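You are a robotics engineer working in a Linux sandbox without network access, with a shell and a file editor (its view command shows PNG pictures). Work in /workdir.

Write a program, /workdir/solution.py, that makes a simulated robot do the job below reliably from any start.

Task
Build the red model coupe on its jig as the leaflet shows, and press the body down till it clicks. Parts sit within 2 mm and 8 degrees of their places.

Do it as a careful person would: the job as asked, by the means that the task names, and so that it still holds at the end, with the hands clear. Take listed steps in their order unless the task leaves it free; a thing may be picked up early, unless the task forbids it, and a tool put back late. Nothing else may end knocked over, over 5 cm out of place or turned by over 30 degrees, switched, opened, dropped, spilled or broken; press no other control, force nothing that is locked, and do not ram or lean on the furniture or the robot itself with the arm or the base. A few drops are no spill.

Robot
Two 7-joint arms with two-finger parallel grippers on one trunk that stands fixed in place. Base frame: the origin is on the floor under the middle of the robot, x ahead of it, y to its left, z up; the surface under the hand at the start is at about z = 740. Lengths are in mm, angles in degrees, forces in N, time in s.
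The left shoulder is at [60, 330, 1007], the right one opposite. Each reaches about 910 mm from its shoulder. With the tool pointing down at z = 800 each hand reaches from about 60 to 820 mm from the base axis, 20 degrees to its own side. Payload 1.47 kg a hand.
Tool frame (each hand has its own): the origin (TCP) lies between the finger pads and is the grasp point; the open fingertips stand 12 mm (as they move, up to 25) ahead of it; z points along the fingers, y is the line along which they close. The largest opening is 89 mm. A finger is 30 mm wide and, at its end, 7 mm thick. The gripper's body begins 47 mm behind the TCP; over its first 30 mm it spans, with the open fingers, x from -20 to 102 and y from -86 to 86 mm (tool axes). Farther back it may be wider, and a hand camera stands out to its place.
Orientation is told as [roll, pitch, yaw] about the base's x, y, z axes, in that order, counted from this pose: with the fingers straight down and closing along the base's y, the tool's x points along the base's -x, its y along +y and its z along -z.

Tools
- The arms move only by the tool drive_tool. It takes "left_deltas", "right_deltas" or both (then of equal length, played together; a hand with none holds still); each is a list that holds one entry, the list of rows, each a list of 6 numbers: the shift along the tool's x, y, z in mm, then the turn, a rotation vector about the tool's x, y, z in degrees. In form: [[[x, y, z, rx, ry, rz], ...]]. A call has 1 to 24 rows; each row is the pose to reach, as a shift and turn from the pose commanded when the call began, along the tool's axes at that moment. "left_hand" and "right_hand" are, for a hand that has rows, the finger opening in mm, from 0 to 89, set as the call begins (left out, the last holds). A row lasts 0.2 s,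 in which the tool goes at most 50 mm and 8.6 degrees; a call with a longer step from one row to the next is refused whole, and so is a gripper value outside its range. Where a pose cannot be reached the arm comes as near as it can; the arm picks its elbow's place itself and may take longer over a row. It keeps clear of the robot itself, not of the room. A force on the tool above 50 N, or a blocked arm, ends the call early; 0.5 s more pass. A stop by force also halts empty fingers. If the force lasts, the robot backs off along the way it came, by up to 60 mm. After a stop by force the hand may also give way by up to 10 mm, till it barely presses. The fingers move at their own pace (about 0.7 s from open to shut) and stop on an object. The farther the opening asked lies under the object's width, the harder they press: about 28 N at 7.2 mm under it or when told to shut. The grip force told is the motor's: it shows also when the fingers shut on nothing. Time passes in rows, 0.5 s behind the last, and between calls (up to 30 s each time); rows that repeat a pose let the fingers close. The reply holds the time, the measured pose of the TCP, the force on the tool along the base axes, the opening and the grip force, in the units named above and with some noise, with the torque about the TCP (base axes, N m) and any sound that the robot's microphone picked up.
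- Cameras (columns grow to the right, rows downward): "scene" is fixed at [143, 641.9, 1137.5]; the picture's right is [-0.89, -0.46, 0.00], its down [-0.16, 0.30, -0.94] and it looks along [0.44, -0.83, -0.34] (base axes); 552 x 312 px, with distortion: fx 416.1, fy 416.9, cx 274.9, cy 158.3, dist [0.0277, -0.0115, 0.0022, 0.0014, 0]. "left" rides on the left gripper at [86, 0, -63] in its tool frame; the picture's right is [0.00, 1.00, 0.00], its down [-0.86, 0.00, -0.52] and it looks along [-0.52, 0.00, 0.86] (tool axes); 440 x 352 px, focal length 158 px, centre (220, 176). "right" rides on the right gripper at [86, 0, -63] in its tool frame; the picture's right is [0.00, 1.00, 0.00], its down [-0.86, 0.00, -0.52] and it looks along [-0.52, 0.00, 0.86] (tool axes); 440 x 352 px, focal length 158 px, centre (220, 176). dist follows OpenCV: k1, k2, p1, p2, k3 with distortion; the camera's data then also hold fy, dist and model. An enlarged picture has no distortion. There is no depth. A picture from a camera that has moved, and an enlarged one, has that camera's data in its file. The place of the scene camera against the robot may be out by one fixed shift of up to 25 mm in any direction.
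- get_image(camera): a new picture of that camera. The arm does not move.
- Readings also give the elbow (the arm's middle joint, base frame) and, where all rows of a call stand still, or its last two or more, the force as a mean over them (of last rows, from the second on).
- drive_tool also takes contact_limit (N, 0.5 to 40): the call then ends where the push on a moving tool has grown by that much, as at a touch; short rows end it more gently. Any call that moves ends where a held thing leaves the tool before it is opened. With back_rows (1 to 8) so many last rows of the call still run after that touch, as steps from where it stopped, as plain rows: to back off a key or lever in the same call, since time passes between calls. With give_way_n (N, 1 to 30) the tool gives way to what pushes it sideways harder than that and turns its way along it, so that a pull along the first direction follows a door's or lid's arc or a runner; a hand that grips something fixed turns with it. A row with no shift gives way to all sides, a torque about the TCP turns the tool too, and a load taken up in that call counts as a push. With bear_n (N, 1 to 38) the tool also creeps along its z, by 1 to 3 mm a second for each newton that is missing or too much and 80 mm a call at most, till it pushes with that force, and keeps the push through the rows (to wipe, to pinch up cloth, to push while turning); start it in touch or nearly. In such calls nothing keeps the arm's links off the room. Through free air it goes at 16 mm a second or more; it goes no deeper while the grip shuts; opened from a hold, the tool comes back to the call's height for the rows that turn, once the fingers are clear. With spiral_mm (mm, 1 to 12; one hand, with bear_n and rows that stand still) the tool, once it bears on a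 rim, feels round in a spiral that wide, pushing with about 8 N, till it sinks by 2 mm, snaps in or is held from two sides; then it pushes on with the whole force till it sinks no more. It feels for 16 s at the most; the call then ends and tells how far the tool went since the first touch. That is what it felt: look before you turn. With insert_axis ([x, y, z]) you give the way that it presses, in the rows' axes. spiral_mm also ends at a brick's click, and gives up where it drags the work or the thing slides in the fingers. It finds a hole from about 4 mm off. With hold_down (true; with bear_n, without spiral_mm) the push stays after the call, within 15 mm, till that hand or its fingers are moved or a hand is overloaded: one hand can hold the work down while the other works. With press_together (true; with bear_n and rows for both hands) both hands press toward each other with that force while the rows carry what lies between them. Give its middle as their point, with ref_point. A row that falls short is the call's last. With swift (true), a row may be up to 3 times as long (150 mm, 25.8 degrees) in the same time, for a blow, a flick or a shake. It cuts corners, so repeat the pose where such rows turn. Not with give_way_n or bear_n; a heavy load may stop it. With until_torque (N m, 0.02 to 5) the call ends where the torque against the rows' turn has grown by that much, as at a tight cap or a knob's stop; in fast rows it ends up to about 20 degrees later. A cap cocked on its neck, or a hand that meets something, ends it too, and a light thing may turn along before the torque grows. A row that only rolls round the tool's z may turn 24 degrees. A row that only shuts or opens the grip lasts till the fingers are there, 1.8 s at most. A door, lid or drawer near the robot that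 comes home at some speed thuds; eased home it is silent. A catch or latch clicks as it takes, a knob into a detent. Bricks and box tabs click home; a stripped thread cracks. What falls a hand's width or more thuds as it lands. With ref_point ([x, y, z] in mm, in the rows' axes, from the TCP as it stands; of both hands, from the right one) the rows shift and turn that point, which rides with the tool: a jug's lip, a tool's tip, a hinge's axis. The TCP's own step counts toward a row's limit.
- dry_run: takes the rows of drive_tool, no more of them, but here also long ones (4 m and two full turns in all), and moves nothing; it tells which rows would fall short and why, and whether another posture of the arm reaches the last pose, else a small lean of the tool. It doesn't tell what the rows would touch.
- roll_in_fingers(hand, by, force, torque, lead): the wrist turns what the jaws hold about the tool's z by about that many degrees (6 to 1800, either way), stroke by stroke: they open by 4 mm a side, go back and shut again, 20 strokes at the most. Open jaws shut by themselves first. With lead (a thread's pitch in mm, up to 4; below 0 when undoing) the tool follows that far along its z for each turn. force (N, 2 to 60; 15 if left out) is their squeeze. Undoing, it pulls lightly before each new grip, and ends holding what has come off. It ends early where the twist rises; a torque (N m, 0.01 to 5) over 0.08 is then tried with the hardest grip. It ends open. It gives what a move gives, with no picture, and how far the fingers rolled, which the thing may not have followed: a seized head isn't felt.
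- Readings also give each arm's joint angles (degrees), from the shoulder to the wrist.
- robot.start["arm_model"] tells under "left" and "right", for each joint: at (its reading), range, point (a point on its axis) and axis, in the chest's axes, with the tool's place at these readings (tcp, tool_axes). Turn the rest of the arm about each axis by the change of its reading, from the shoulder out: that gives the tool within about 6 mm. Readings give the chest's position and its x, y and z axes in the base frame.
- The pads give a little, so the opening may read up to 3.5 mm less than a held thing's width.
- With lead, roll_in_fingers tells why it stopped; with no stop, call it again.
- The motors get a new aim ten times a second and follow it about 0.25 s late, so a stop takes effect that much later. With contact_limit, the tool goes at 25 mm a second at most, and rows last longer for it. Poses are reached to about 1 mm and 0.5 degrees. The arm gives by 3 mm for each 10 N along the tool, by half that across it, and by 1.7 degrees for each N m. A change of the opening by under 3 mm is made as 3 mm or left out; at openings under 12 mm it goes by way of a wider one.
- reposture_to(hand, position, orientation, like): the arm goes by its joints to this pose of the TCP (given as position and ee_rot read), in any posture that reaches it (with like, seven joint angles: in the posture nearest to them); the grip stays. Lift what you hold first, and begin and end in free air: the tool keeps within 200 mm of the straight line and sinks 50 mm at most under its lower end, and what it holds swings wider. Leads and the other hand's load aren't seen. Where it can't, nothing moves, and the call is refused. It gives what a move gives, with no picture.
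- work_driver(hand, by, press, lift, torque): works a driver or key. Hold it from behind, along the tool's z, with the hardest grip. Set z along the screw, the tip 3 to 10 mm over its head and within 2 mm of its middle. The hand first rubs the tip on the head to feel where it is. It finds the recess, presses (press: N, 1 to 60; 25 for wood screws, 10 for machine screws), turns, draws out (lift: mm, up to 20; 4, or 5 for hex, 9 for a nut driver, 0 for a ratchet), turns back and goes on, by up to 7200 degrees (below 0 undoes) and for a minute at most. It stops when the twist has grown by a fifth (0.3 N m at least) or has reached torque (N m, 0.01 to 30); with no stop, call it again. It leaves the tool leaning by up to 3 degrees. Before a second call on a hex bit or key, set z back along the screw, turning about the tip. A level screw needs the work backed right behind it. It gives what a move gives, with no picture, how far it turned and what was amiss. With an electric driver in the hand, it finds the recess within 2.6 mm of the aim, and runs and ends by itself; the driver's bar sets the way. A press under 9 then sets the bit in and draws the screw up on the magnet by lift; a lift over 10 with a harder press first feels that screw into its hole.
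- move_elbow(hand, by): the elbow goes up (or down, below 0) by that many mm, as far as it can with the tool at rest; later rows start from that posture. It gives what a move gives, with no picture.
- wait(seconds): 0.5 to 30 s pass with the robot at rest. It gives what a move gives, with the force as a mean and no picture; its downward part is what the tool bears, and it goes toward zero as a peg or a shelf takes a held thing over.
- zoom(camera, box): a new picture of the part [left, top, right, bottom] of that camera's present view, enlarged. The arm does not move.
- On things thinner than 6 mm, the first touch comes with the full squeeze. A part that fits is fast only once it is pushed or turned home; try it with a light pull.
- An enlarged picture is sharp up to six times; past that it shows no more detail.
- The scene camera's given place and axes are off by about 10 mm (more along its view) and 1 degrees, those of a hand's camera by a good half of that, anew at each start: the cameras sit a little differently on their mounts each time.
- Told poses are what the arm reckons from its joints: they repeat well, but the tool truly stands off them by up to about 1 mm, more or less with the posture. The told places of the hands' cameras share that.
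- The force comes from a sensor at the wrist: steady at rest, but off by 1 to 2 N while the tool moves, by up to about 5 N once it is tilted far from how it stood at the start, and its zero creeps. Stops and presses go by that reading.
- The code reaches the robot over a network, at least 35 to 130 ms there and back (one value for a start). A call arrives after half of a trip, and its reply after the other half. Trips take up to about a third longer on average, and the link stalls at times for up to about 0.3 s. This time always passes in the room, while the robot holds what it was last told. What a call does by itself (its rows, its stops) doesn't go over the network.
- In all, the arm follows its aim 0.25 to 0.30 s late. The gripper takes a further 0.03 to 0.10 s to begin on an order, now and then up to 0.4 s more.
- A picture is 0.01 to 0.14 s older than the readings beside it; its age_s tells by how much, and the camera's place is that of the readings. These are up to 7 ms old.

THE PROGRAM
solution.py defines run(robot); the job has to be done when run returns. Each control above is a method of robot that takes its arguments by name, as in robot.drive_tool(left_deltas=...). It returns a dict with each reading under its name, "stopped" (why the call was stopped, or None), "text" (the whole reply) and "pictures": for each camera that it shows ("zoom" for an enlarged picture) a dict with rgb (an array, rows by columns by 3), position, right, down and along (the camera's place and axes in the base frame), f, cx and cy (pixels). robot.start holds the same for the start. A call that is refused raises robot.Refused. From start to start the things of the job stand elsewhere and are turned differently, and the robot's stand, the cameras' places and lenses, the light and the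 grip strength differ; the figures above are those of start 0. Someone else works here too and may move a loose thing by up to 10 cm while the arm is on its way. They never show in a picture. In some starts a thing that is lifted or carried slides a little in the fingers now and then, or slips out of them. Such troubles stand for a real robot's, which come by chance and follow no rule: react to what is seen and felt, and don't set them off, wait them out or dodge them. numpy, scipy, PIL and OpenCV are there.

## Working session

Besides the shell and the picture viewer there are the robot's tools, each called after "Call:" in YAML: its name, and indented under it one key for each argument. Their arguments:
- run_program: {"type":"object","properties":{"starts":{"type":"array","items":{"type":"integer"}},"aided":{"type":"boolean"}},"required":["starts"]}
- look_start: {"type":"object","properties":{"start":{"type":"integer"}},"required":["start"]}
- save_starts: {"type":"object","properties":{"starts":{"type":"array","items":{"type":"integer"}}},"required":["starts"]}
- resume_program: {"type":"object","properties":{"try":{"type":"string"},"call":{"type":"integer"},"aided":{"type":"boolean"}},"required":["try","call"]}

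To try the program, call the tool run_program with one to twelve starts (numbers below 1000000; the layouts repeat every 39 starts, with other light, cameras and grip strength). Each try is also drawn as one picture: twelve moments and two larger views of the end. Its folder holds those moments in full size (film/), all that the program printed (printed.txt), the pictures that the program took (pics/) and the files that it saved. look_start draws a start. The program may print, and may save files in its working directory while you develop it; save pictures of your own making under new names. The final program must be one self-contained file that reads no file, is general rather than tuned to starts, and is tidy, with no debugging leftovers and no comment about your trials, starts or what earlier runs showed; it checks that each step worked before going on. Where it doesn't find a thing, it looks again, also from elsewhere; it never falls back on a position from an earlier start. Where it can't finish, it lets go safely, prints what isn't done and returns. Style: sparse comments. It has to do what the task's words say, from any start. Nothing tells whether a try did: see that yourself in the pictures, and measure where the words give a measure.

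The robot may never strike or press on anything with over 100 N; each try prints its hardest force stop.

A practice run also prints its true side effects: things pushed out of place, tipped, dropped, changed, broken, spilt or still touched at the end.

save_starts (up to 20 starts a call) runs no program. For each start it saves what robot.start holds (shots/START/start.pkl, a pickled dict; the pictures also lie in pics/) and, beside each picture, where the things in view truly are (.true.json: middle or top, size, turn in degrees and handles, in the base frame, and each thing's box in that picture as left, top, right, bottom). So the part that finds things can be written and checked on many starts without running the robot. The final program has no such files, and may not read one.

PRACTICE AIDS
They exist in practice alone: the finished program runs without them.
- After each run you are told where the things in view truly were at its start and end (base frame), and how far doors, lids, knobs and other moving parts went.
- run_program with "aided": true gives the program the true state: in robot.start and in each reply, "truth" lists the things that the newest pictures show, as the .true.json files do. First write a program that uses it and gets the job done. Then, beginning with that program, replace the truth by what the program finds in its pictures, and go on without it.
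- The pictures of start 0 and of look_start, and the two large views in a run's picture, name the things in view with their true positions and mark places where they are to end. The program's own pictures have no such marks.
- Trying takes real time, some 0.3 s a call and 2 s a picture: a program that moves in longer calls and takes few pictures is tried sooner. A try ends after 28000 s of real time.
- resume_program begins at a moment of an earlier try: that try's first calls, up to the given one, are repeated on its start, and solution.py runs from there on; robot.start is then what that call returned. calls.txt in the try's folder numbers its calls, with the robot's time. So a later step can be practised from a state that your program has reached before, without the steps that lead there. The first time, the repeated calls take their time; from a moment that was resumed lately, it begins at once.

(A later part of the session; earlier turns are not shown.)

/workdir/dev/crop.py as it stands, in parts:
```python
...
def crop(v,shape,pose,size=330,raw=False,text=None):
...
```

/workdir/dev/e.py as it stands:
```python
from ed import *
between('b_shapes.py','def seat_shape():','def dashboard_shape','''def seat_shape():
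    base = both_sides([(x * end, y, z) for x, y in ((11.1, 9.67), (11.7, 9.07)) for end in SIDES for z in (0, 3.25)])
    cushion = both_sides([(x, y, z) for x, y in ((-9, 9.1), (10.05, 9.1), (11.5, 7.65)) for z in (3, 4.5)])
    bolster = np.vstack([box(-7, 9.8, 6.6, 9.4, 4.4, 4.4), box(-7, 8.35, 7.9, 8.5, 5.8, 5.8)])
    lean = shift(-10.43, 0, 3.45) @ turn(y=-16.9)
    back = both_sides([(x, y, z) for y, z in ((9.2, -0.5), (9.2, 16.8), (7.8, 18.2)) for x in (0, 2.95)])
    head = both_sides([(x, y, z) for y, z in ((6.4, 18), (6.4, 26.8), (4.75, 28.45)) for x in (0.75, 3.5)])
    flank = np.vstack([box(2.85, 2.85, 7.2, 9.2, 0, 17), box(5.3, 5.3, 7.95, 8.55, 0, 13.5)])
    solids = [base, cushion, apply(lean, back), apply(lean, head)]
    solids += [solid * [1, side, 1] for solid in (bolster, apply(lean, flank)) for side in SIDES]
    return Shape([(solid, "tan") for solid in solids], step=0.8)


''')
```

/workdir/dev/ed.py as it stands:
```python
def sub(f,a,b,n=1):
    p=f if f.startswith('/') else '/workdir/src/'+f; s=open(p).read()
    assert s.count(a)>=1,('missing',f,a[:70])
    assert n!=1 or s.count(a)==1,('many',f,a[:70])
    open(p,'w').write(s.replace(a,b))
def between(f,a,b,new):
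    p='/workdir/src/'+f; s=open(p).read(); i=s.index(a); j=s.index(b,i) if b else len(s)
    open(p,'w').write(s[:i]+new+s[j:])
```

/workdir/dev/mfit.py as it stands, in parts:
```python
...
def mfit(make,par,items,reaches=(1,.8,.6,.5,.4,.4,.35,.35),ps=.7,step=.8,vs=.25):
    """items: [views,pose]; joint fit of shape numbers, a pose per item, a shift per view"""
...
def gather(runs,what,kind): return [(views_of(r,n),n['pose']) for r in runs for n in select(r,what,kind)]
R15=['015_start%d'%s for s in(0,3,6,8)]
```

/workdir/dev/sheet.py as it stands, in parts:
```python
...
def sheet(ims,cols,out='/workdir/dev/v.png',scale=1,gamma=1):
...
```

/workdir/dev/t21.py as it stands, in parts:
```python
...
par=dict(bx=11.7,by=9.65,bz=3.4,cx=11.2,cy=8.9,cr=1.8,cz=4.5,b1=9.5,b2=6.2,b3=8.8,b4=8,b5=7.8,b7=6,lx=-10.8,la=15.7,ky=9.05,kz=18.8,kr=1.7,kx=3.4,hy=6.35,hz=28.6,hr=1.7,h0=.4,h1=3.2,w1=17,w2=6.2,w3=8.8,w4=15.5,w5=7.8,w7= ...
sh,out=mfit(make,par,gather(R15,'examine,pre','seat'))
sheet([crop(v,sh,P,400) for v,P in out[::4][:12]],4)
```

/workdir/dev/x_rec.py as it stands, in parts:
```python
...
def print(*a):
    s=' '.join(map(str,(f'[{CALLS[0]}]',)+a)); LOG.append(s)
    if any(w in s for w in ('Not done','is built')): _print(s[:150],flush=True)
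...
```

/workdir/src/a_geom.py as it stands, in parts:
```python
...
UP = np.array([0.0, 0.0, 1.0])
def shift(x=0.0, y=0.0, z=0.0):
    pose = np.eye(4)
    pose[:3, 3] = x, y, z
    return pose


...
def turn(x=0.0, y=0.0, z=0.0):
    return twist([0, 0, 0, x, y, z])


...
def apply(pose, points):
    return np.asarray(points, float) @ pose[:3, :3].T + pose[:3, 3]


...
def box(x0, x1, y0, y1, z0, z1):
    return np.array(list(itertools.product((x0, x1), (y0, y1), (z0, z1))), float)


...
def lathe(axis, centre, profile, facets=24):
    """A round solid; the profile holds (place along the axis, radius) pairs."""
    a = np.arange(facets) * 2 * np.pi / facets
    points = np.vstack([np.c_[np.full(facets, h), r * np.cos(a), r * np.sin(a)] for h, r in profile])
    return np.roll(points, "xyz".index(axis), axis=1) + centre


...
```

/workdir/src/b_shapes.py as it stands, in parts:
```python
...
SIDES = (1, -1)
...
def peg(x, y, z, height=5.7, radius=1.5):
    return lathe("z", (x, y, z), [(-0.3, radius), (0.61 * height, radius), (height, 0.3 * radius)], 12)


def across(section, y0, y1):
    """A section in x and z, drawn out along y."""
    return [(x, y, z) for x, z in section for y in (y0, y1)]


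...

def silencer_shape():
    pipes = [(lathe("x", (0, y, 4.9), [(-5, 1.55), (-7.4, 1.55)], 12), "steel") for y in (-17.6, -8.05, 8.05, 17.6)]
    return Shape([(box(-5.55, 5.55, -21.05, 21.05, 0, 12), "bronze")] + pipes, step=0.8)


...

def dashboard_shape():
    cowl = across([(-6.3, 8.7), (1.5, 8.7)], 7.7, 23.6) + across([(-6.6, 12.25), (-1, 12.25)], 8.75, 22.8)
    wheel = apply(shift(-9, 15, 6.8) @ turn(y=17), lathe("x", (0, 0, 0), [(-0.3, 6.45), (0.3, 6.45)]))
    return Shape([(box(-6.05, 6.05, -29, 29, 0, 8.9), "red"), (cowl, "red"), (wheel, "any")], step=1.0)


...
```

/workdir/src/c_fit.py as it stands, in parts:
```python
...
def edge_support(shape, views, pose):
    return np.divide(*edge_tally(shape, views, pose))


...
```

View /workdir/dev/v.png

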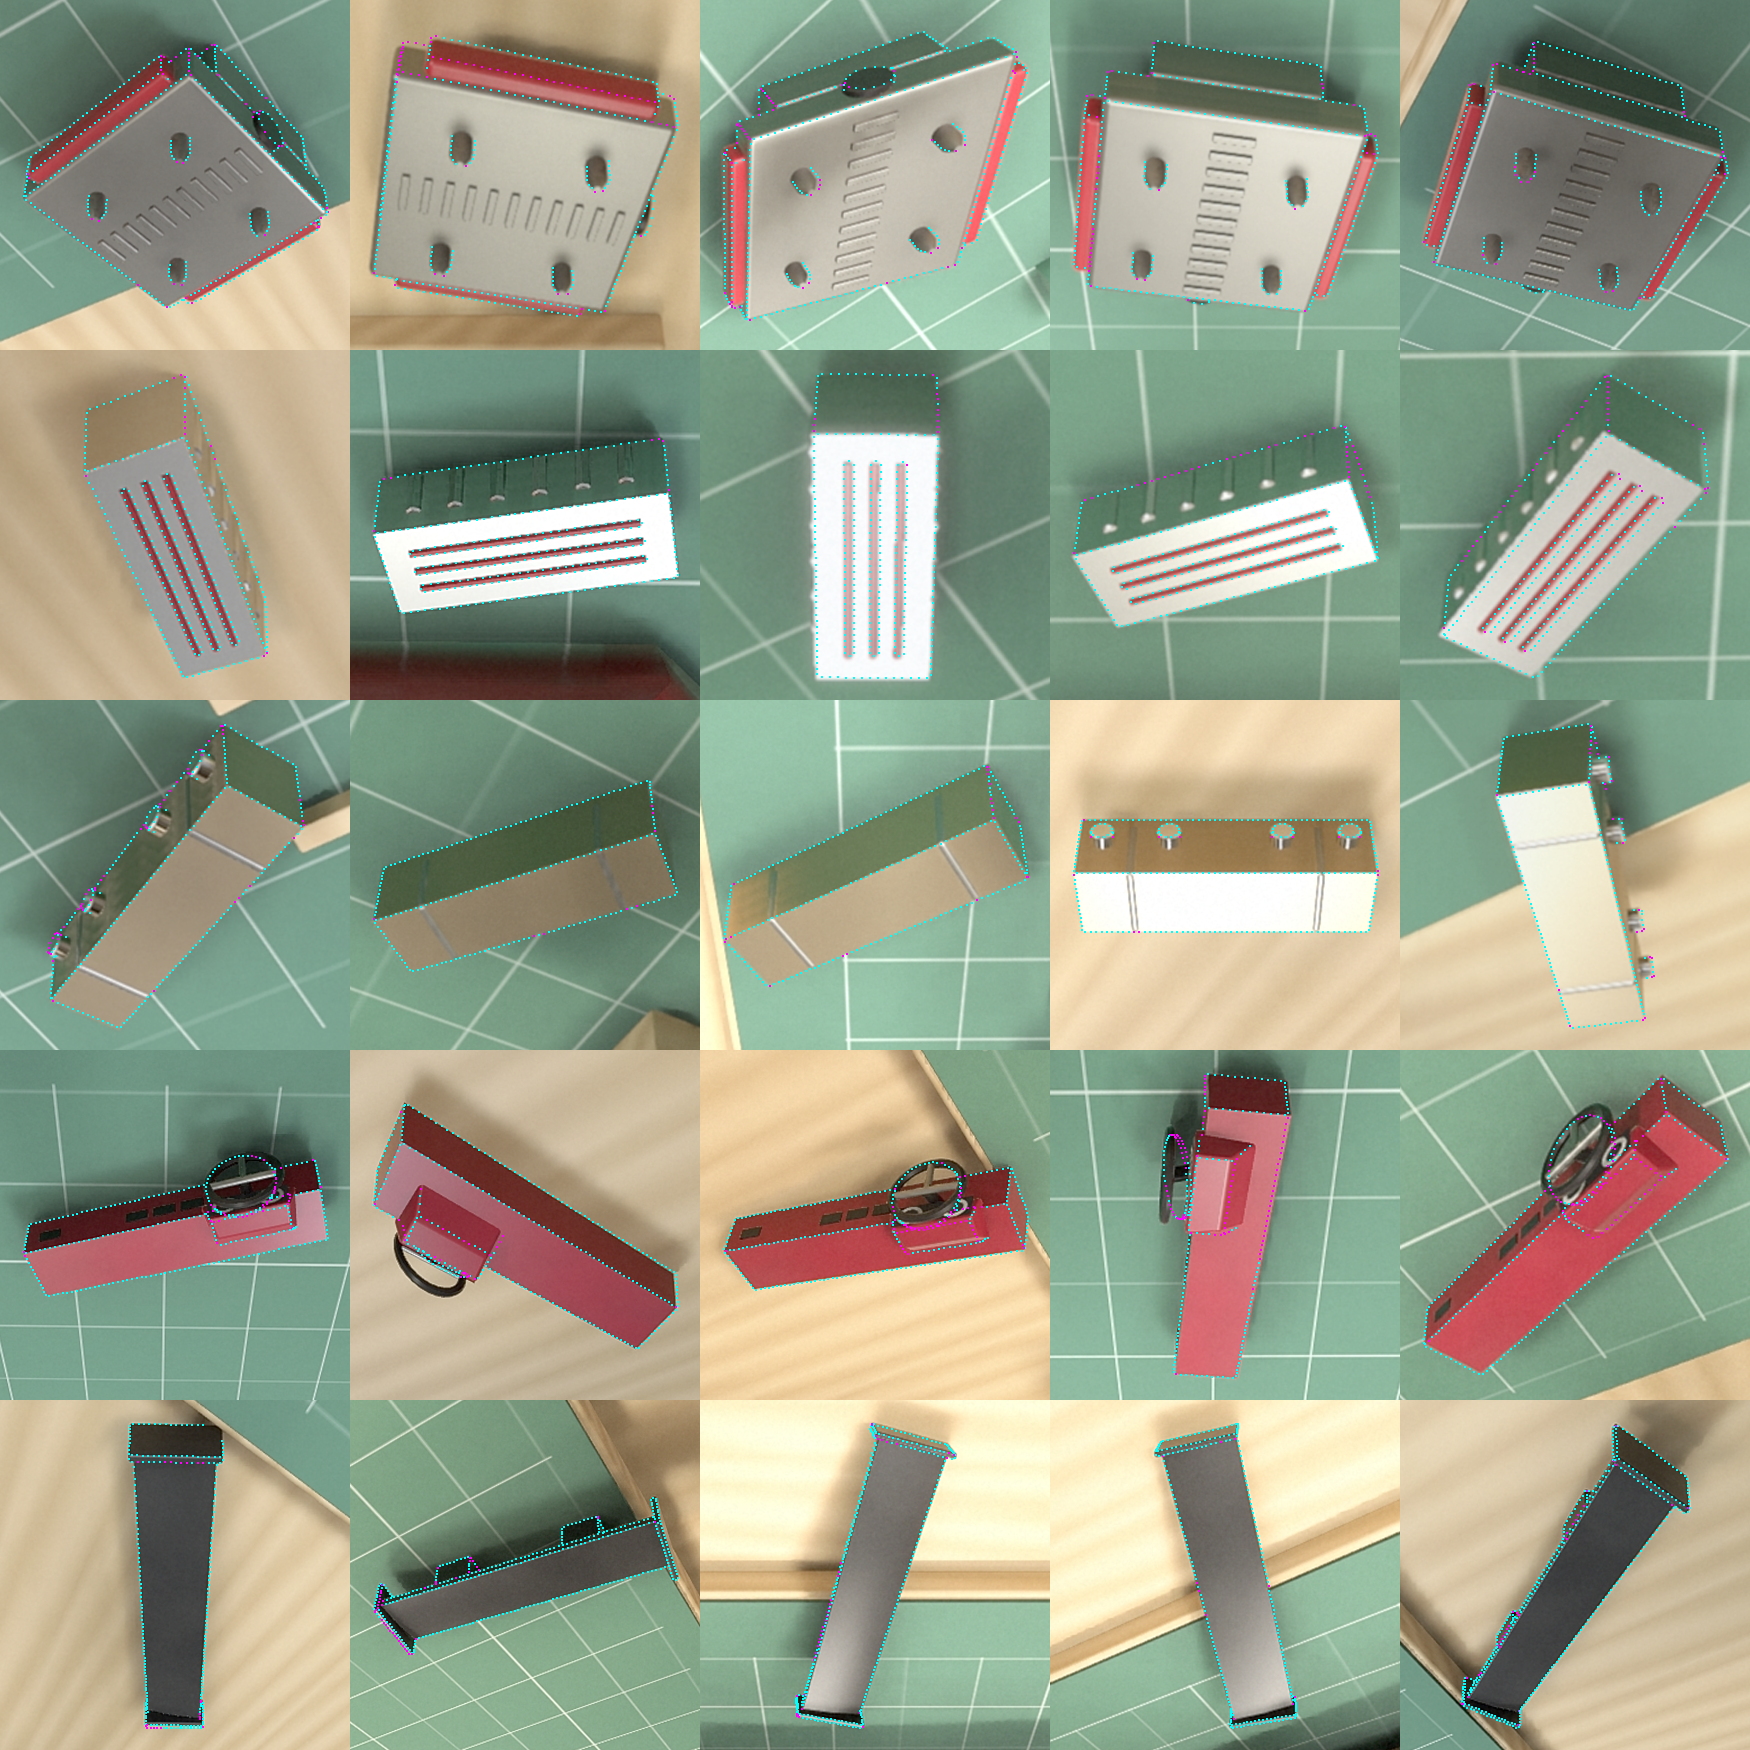

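```bash
cd /workdir && sed -i "s#'src/b_shapes.py'#'b_shapes.py'#" dev/e.py && python3 dev/e.py && cd dev && cat > t23.py <<'E'
from mfit import *
ims=[]
def good(k,what='examine,pre'): return [i for i in gather(R15,what,k) if edge_support(K[k].shape,i[0],i[1])>.4]
def go(k,make,par,what='examine,pre',**kw):
    print(k); it=good(k,what); print(' before',np.mean([edge_support(K[k].shape,[v],T) for V,T in it for v in V]).round(3))
    sh,out=mfit(make,par,it,**kw); ims.extend(crop(v,sh,P,350) for v,P in out[::max(len(out)//5,1)][:5])
def dash(p):
    cowl = across([(p.c0, 8.7), (p.c1, 8.7)], p.c2, p.c3) + across([(p.c4, p.c5), (p.c6, p.c5)], p.c7, p.c8)
    wheel = apply(shift(p.wx, p.wy, p.wz) @ turn(y=5*p.wa), lathe("x", (0, 0, 0), [(-0.3, p.wr), (0.3, p.wr)]))
    vents=[([(-p.x,y+a,z) for a,z in((-p.vw,p.v0),(p.vw,p.v0),(p.vw,p.v1),(-p.vw,p.v1))],(-1,0,0)) for y in(p.y0,p.y1,p.y2,p.y3)]
    return [(box(-p.x,p.x,-p.y,p.y,0,p.z),'red'),(cowl,'red'),(wheel,'any')],vents
go('dashboard',dash,dict(x=6.05,y=29,z=8.9,c0=-6.3,c1=1.5,c2=7.7,c3=23.6,c4=-6.6,c5=12.25,c6=-1,c7=8.75,c8=22.8,wx=-10,wy=15.8,wz=7.4,wa=1,wr=6.6,vw=2.05,v0=4.5,v1=7.2,y0=-24,y1=-5.5,y2=0,y3=5.5),reaches=(2,2,1.5,1.5,1,1,.8,.6,.5,.4,.4),ps=1.5)
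def sil(p):
    pipes = [(lathe("x", (0, y, p.pz), [(-5, p.pr), (p.px, p.pr)], 12), "steel") for y in (-p.p1,-p.p0,p.p0,p.p1)]
    straps=[([(-p.x,y*s,p.z),(p.x,y*s,p.z)],UP) for y in(p.s0,p.s1) for s in SIDES]
    return [(box(-p.x,p.x,-p.y,p.y,0,p.z),'bronze')]+pipes,straps
go('silencer',sil,dict(x=5.55,y=21.05,z=12,pz=4.9,pr=1.55,px=-7.4,p0=8.05,p1=17.6,s0=12.6,s1=13.4))
def eng(p):
    s=[(box(p.a0,p.a1,-p.ay,p.ay,p.az,p.z),"steel"),(box(6.2,p.b1,-p.by,p.by,0,9),"steel"),(box(p.b0,-1.2,-p.by,p.by,0,9),"steel"),(lathe("x",(0,0,p.pz),[(17,p.pr),(p.px,p.pr)],16),"black")]
    for side in SIDES:
        s.append((box(p.r0,p.r1,17*side,p.ry*side,p.rz0,p.rz1),"red")); s+=[(peg(x,p.gy*side,p.z,p.gh,p.gr),"steel") for x in(p.g0,p.g1)]
    return s
go('engine',eng,dict(a0=-17.9,a1=17.9,ay=17.9,az=7.85,z=14.5,b0=-18.3,b1=18.3,by=12,pz=10.9,pr=3.2,px=19.6,r0=-14.6,r1=14.6,ry=20.35,rz0=9.3,rz1=13.8,gy=10,g0=-8.65,g1=9.35,gh=5.7,gr=1.5))
def tub(p):
    wall=[(-p.x,0),(-p.x,p.h0),(p.x,p.h1),(p.x,0)]
    s=[box(-p.x,p.x,-p.y,p.y,0,1.6),box(-p.x,p.w0,-p.y,p.y,0,p.h0-.05),box(p.f0,p.x,-p.y,p.y,0,p.fz),box(-30,19,-p.ty,p.ty,.5,p.tz),peg(p.px,p.p0,p.fz,p.ph),peg(p.px,p.p1,p.fz,p.ph)]
    s+=[across(wall,p.wy*side,p.y*side) for side in SIDES]
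    o=[([(x,y*side,p.qz) for x,y in((p.q0,p.q2),(p.q1,p.q2),(p.q1,p.q3),(p.q0,p.q3))],UP) for side in SIDES]
    return [(c,'red') for c in s],o
go('tub',tub,dict(x=33.95,y=32.25,h0=19.85,h1=9.85,w0=-32.2,f0=18.15,fz=9.75,ty=3.2,tz=6.25,px=26.5,p0=13,p1=-22,ph=5.7,wy=30.6,qz=1.6,q0=-20.2,q1=4,q2=6,q3=26),'examine,pre,check')
sheet(ims,5)
E
python3 t23.py
```

```text
dashboard
 before 0.667
x=6.02, y=28.98, z=8.77, c0=-7.04, c1=1.03, c2=8.25, c3=23.50, c4=-7.52, c5=12.25, c6=-1.20, c7=8.68, c8=23.20, wx=-10.67, wy=16.01, wz=7.72, wa=0.94, wr=7.16, vw=2.17, v0=3.74, v1=6.21, y0=-23.70, y1=-5.72, y2=-0.22, y3=5.27
support 0.763 mean move [ 0.07 -0.01  0.02  0.03  0.   -0.09]
silencer
 before 0.681
x=5.60, y=21.05, z=11.83, pz=4.74, pr=1.52, px=-7.45, p0=8.03, p1=17.52, s0=12.72, s1=13.43
support 0.689 mean move [ 0.03 -0.01  0.17  0.02 -0.29  0.09]
engine
 before 0.616
a0=-18.02, a1=17.96, ay=17.78, az=8.21, z=14.87, b0=-18.45, b1=18.23, by=11.82, pz=11.08, pr=3.17, px=19.57, r0=-14.42, r1=14.98, ry=20.13, rz0=9.27, rz1=14.08, gy=10.00, g0=-8.64, g1=9.40, gh=5.13, gr=1.39
support 0.677 mean move [ 0.02  0.04 -0.22 -0.04 -0.1  -0.05]
tub
 before 0.708
x=33.94, y=32.25, h0=19.83, h1=9.66, w0=-31.92, f0=18.15, fz=9.62, ty=3.31, tz=6.12, px=25.47, p0=13.86, p1=-21.29, ph=5.67, wy=30.62, qz=1.82, q0=-20.20, q1=4.12, q2=5.94, q3=26.07
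support 0.756 mean move [ 0.   -0.02  0.16  0.03 -0.08  0.01]
```

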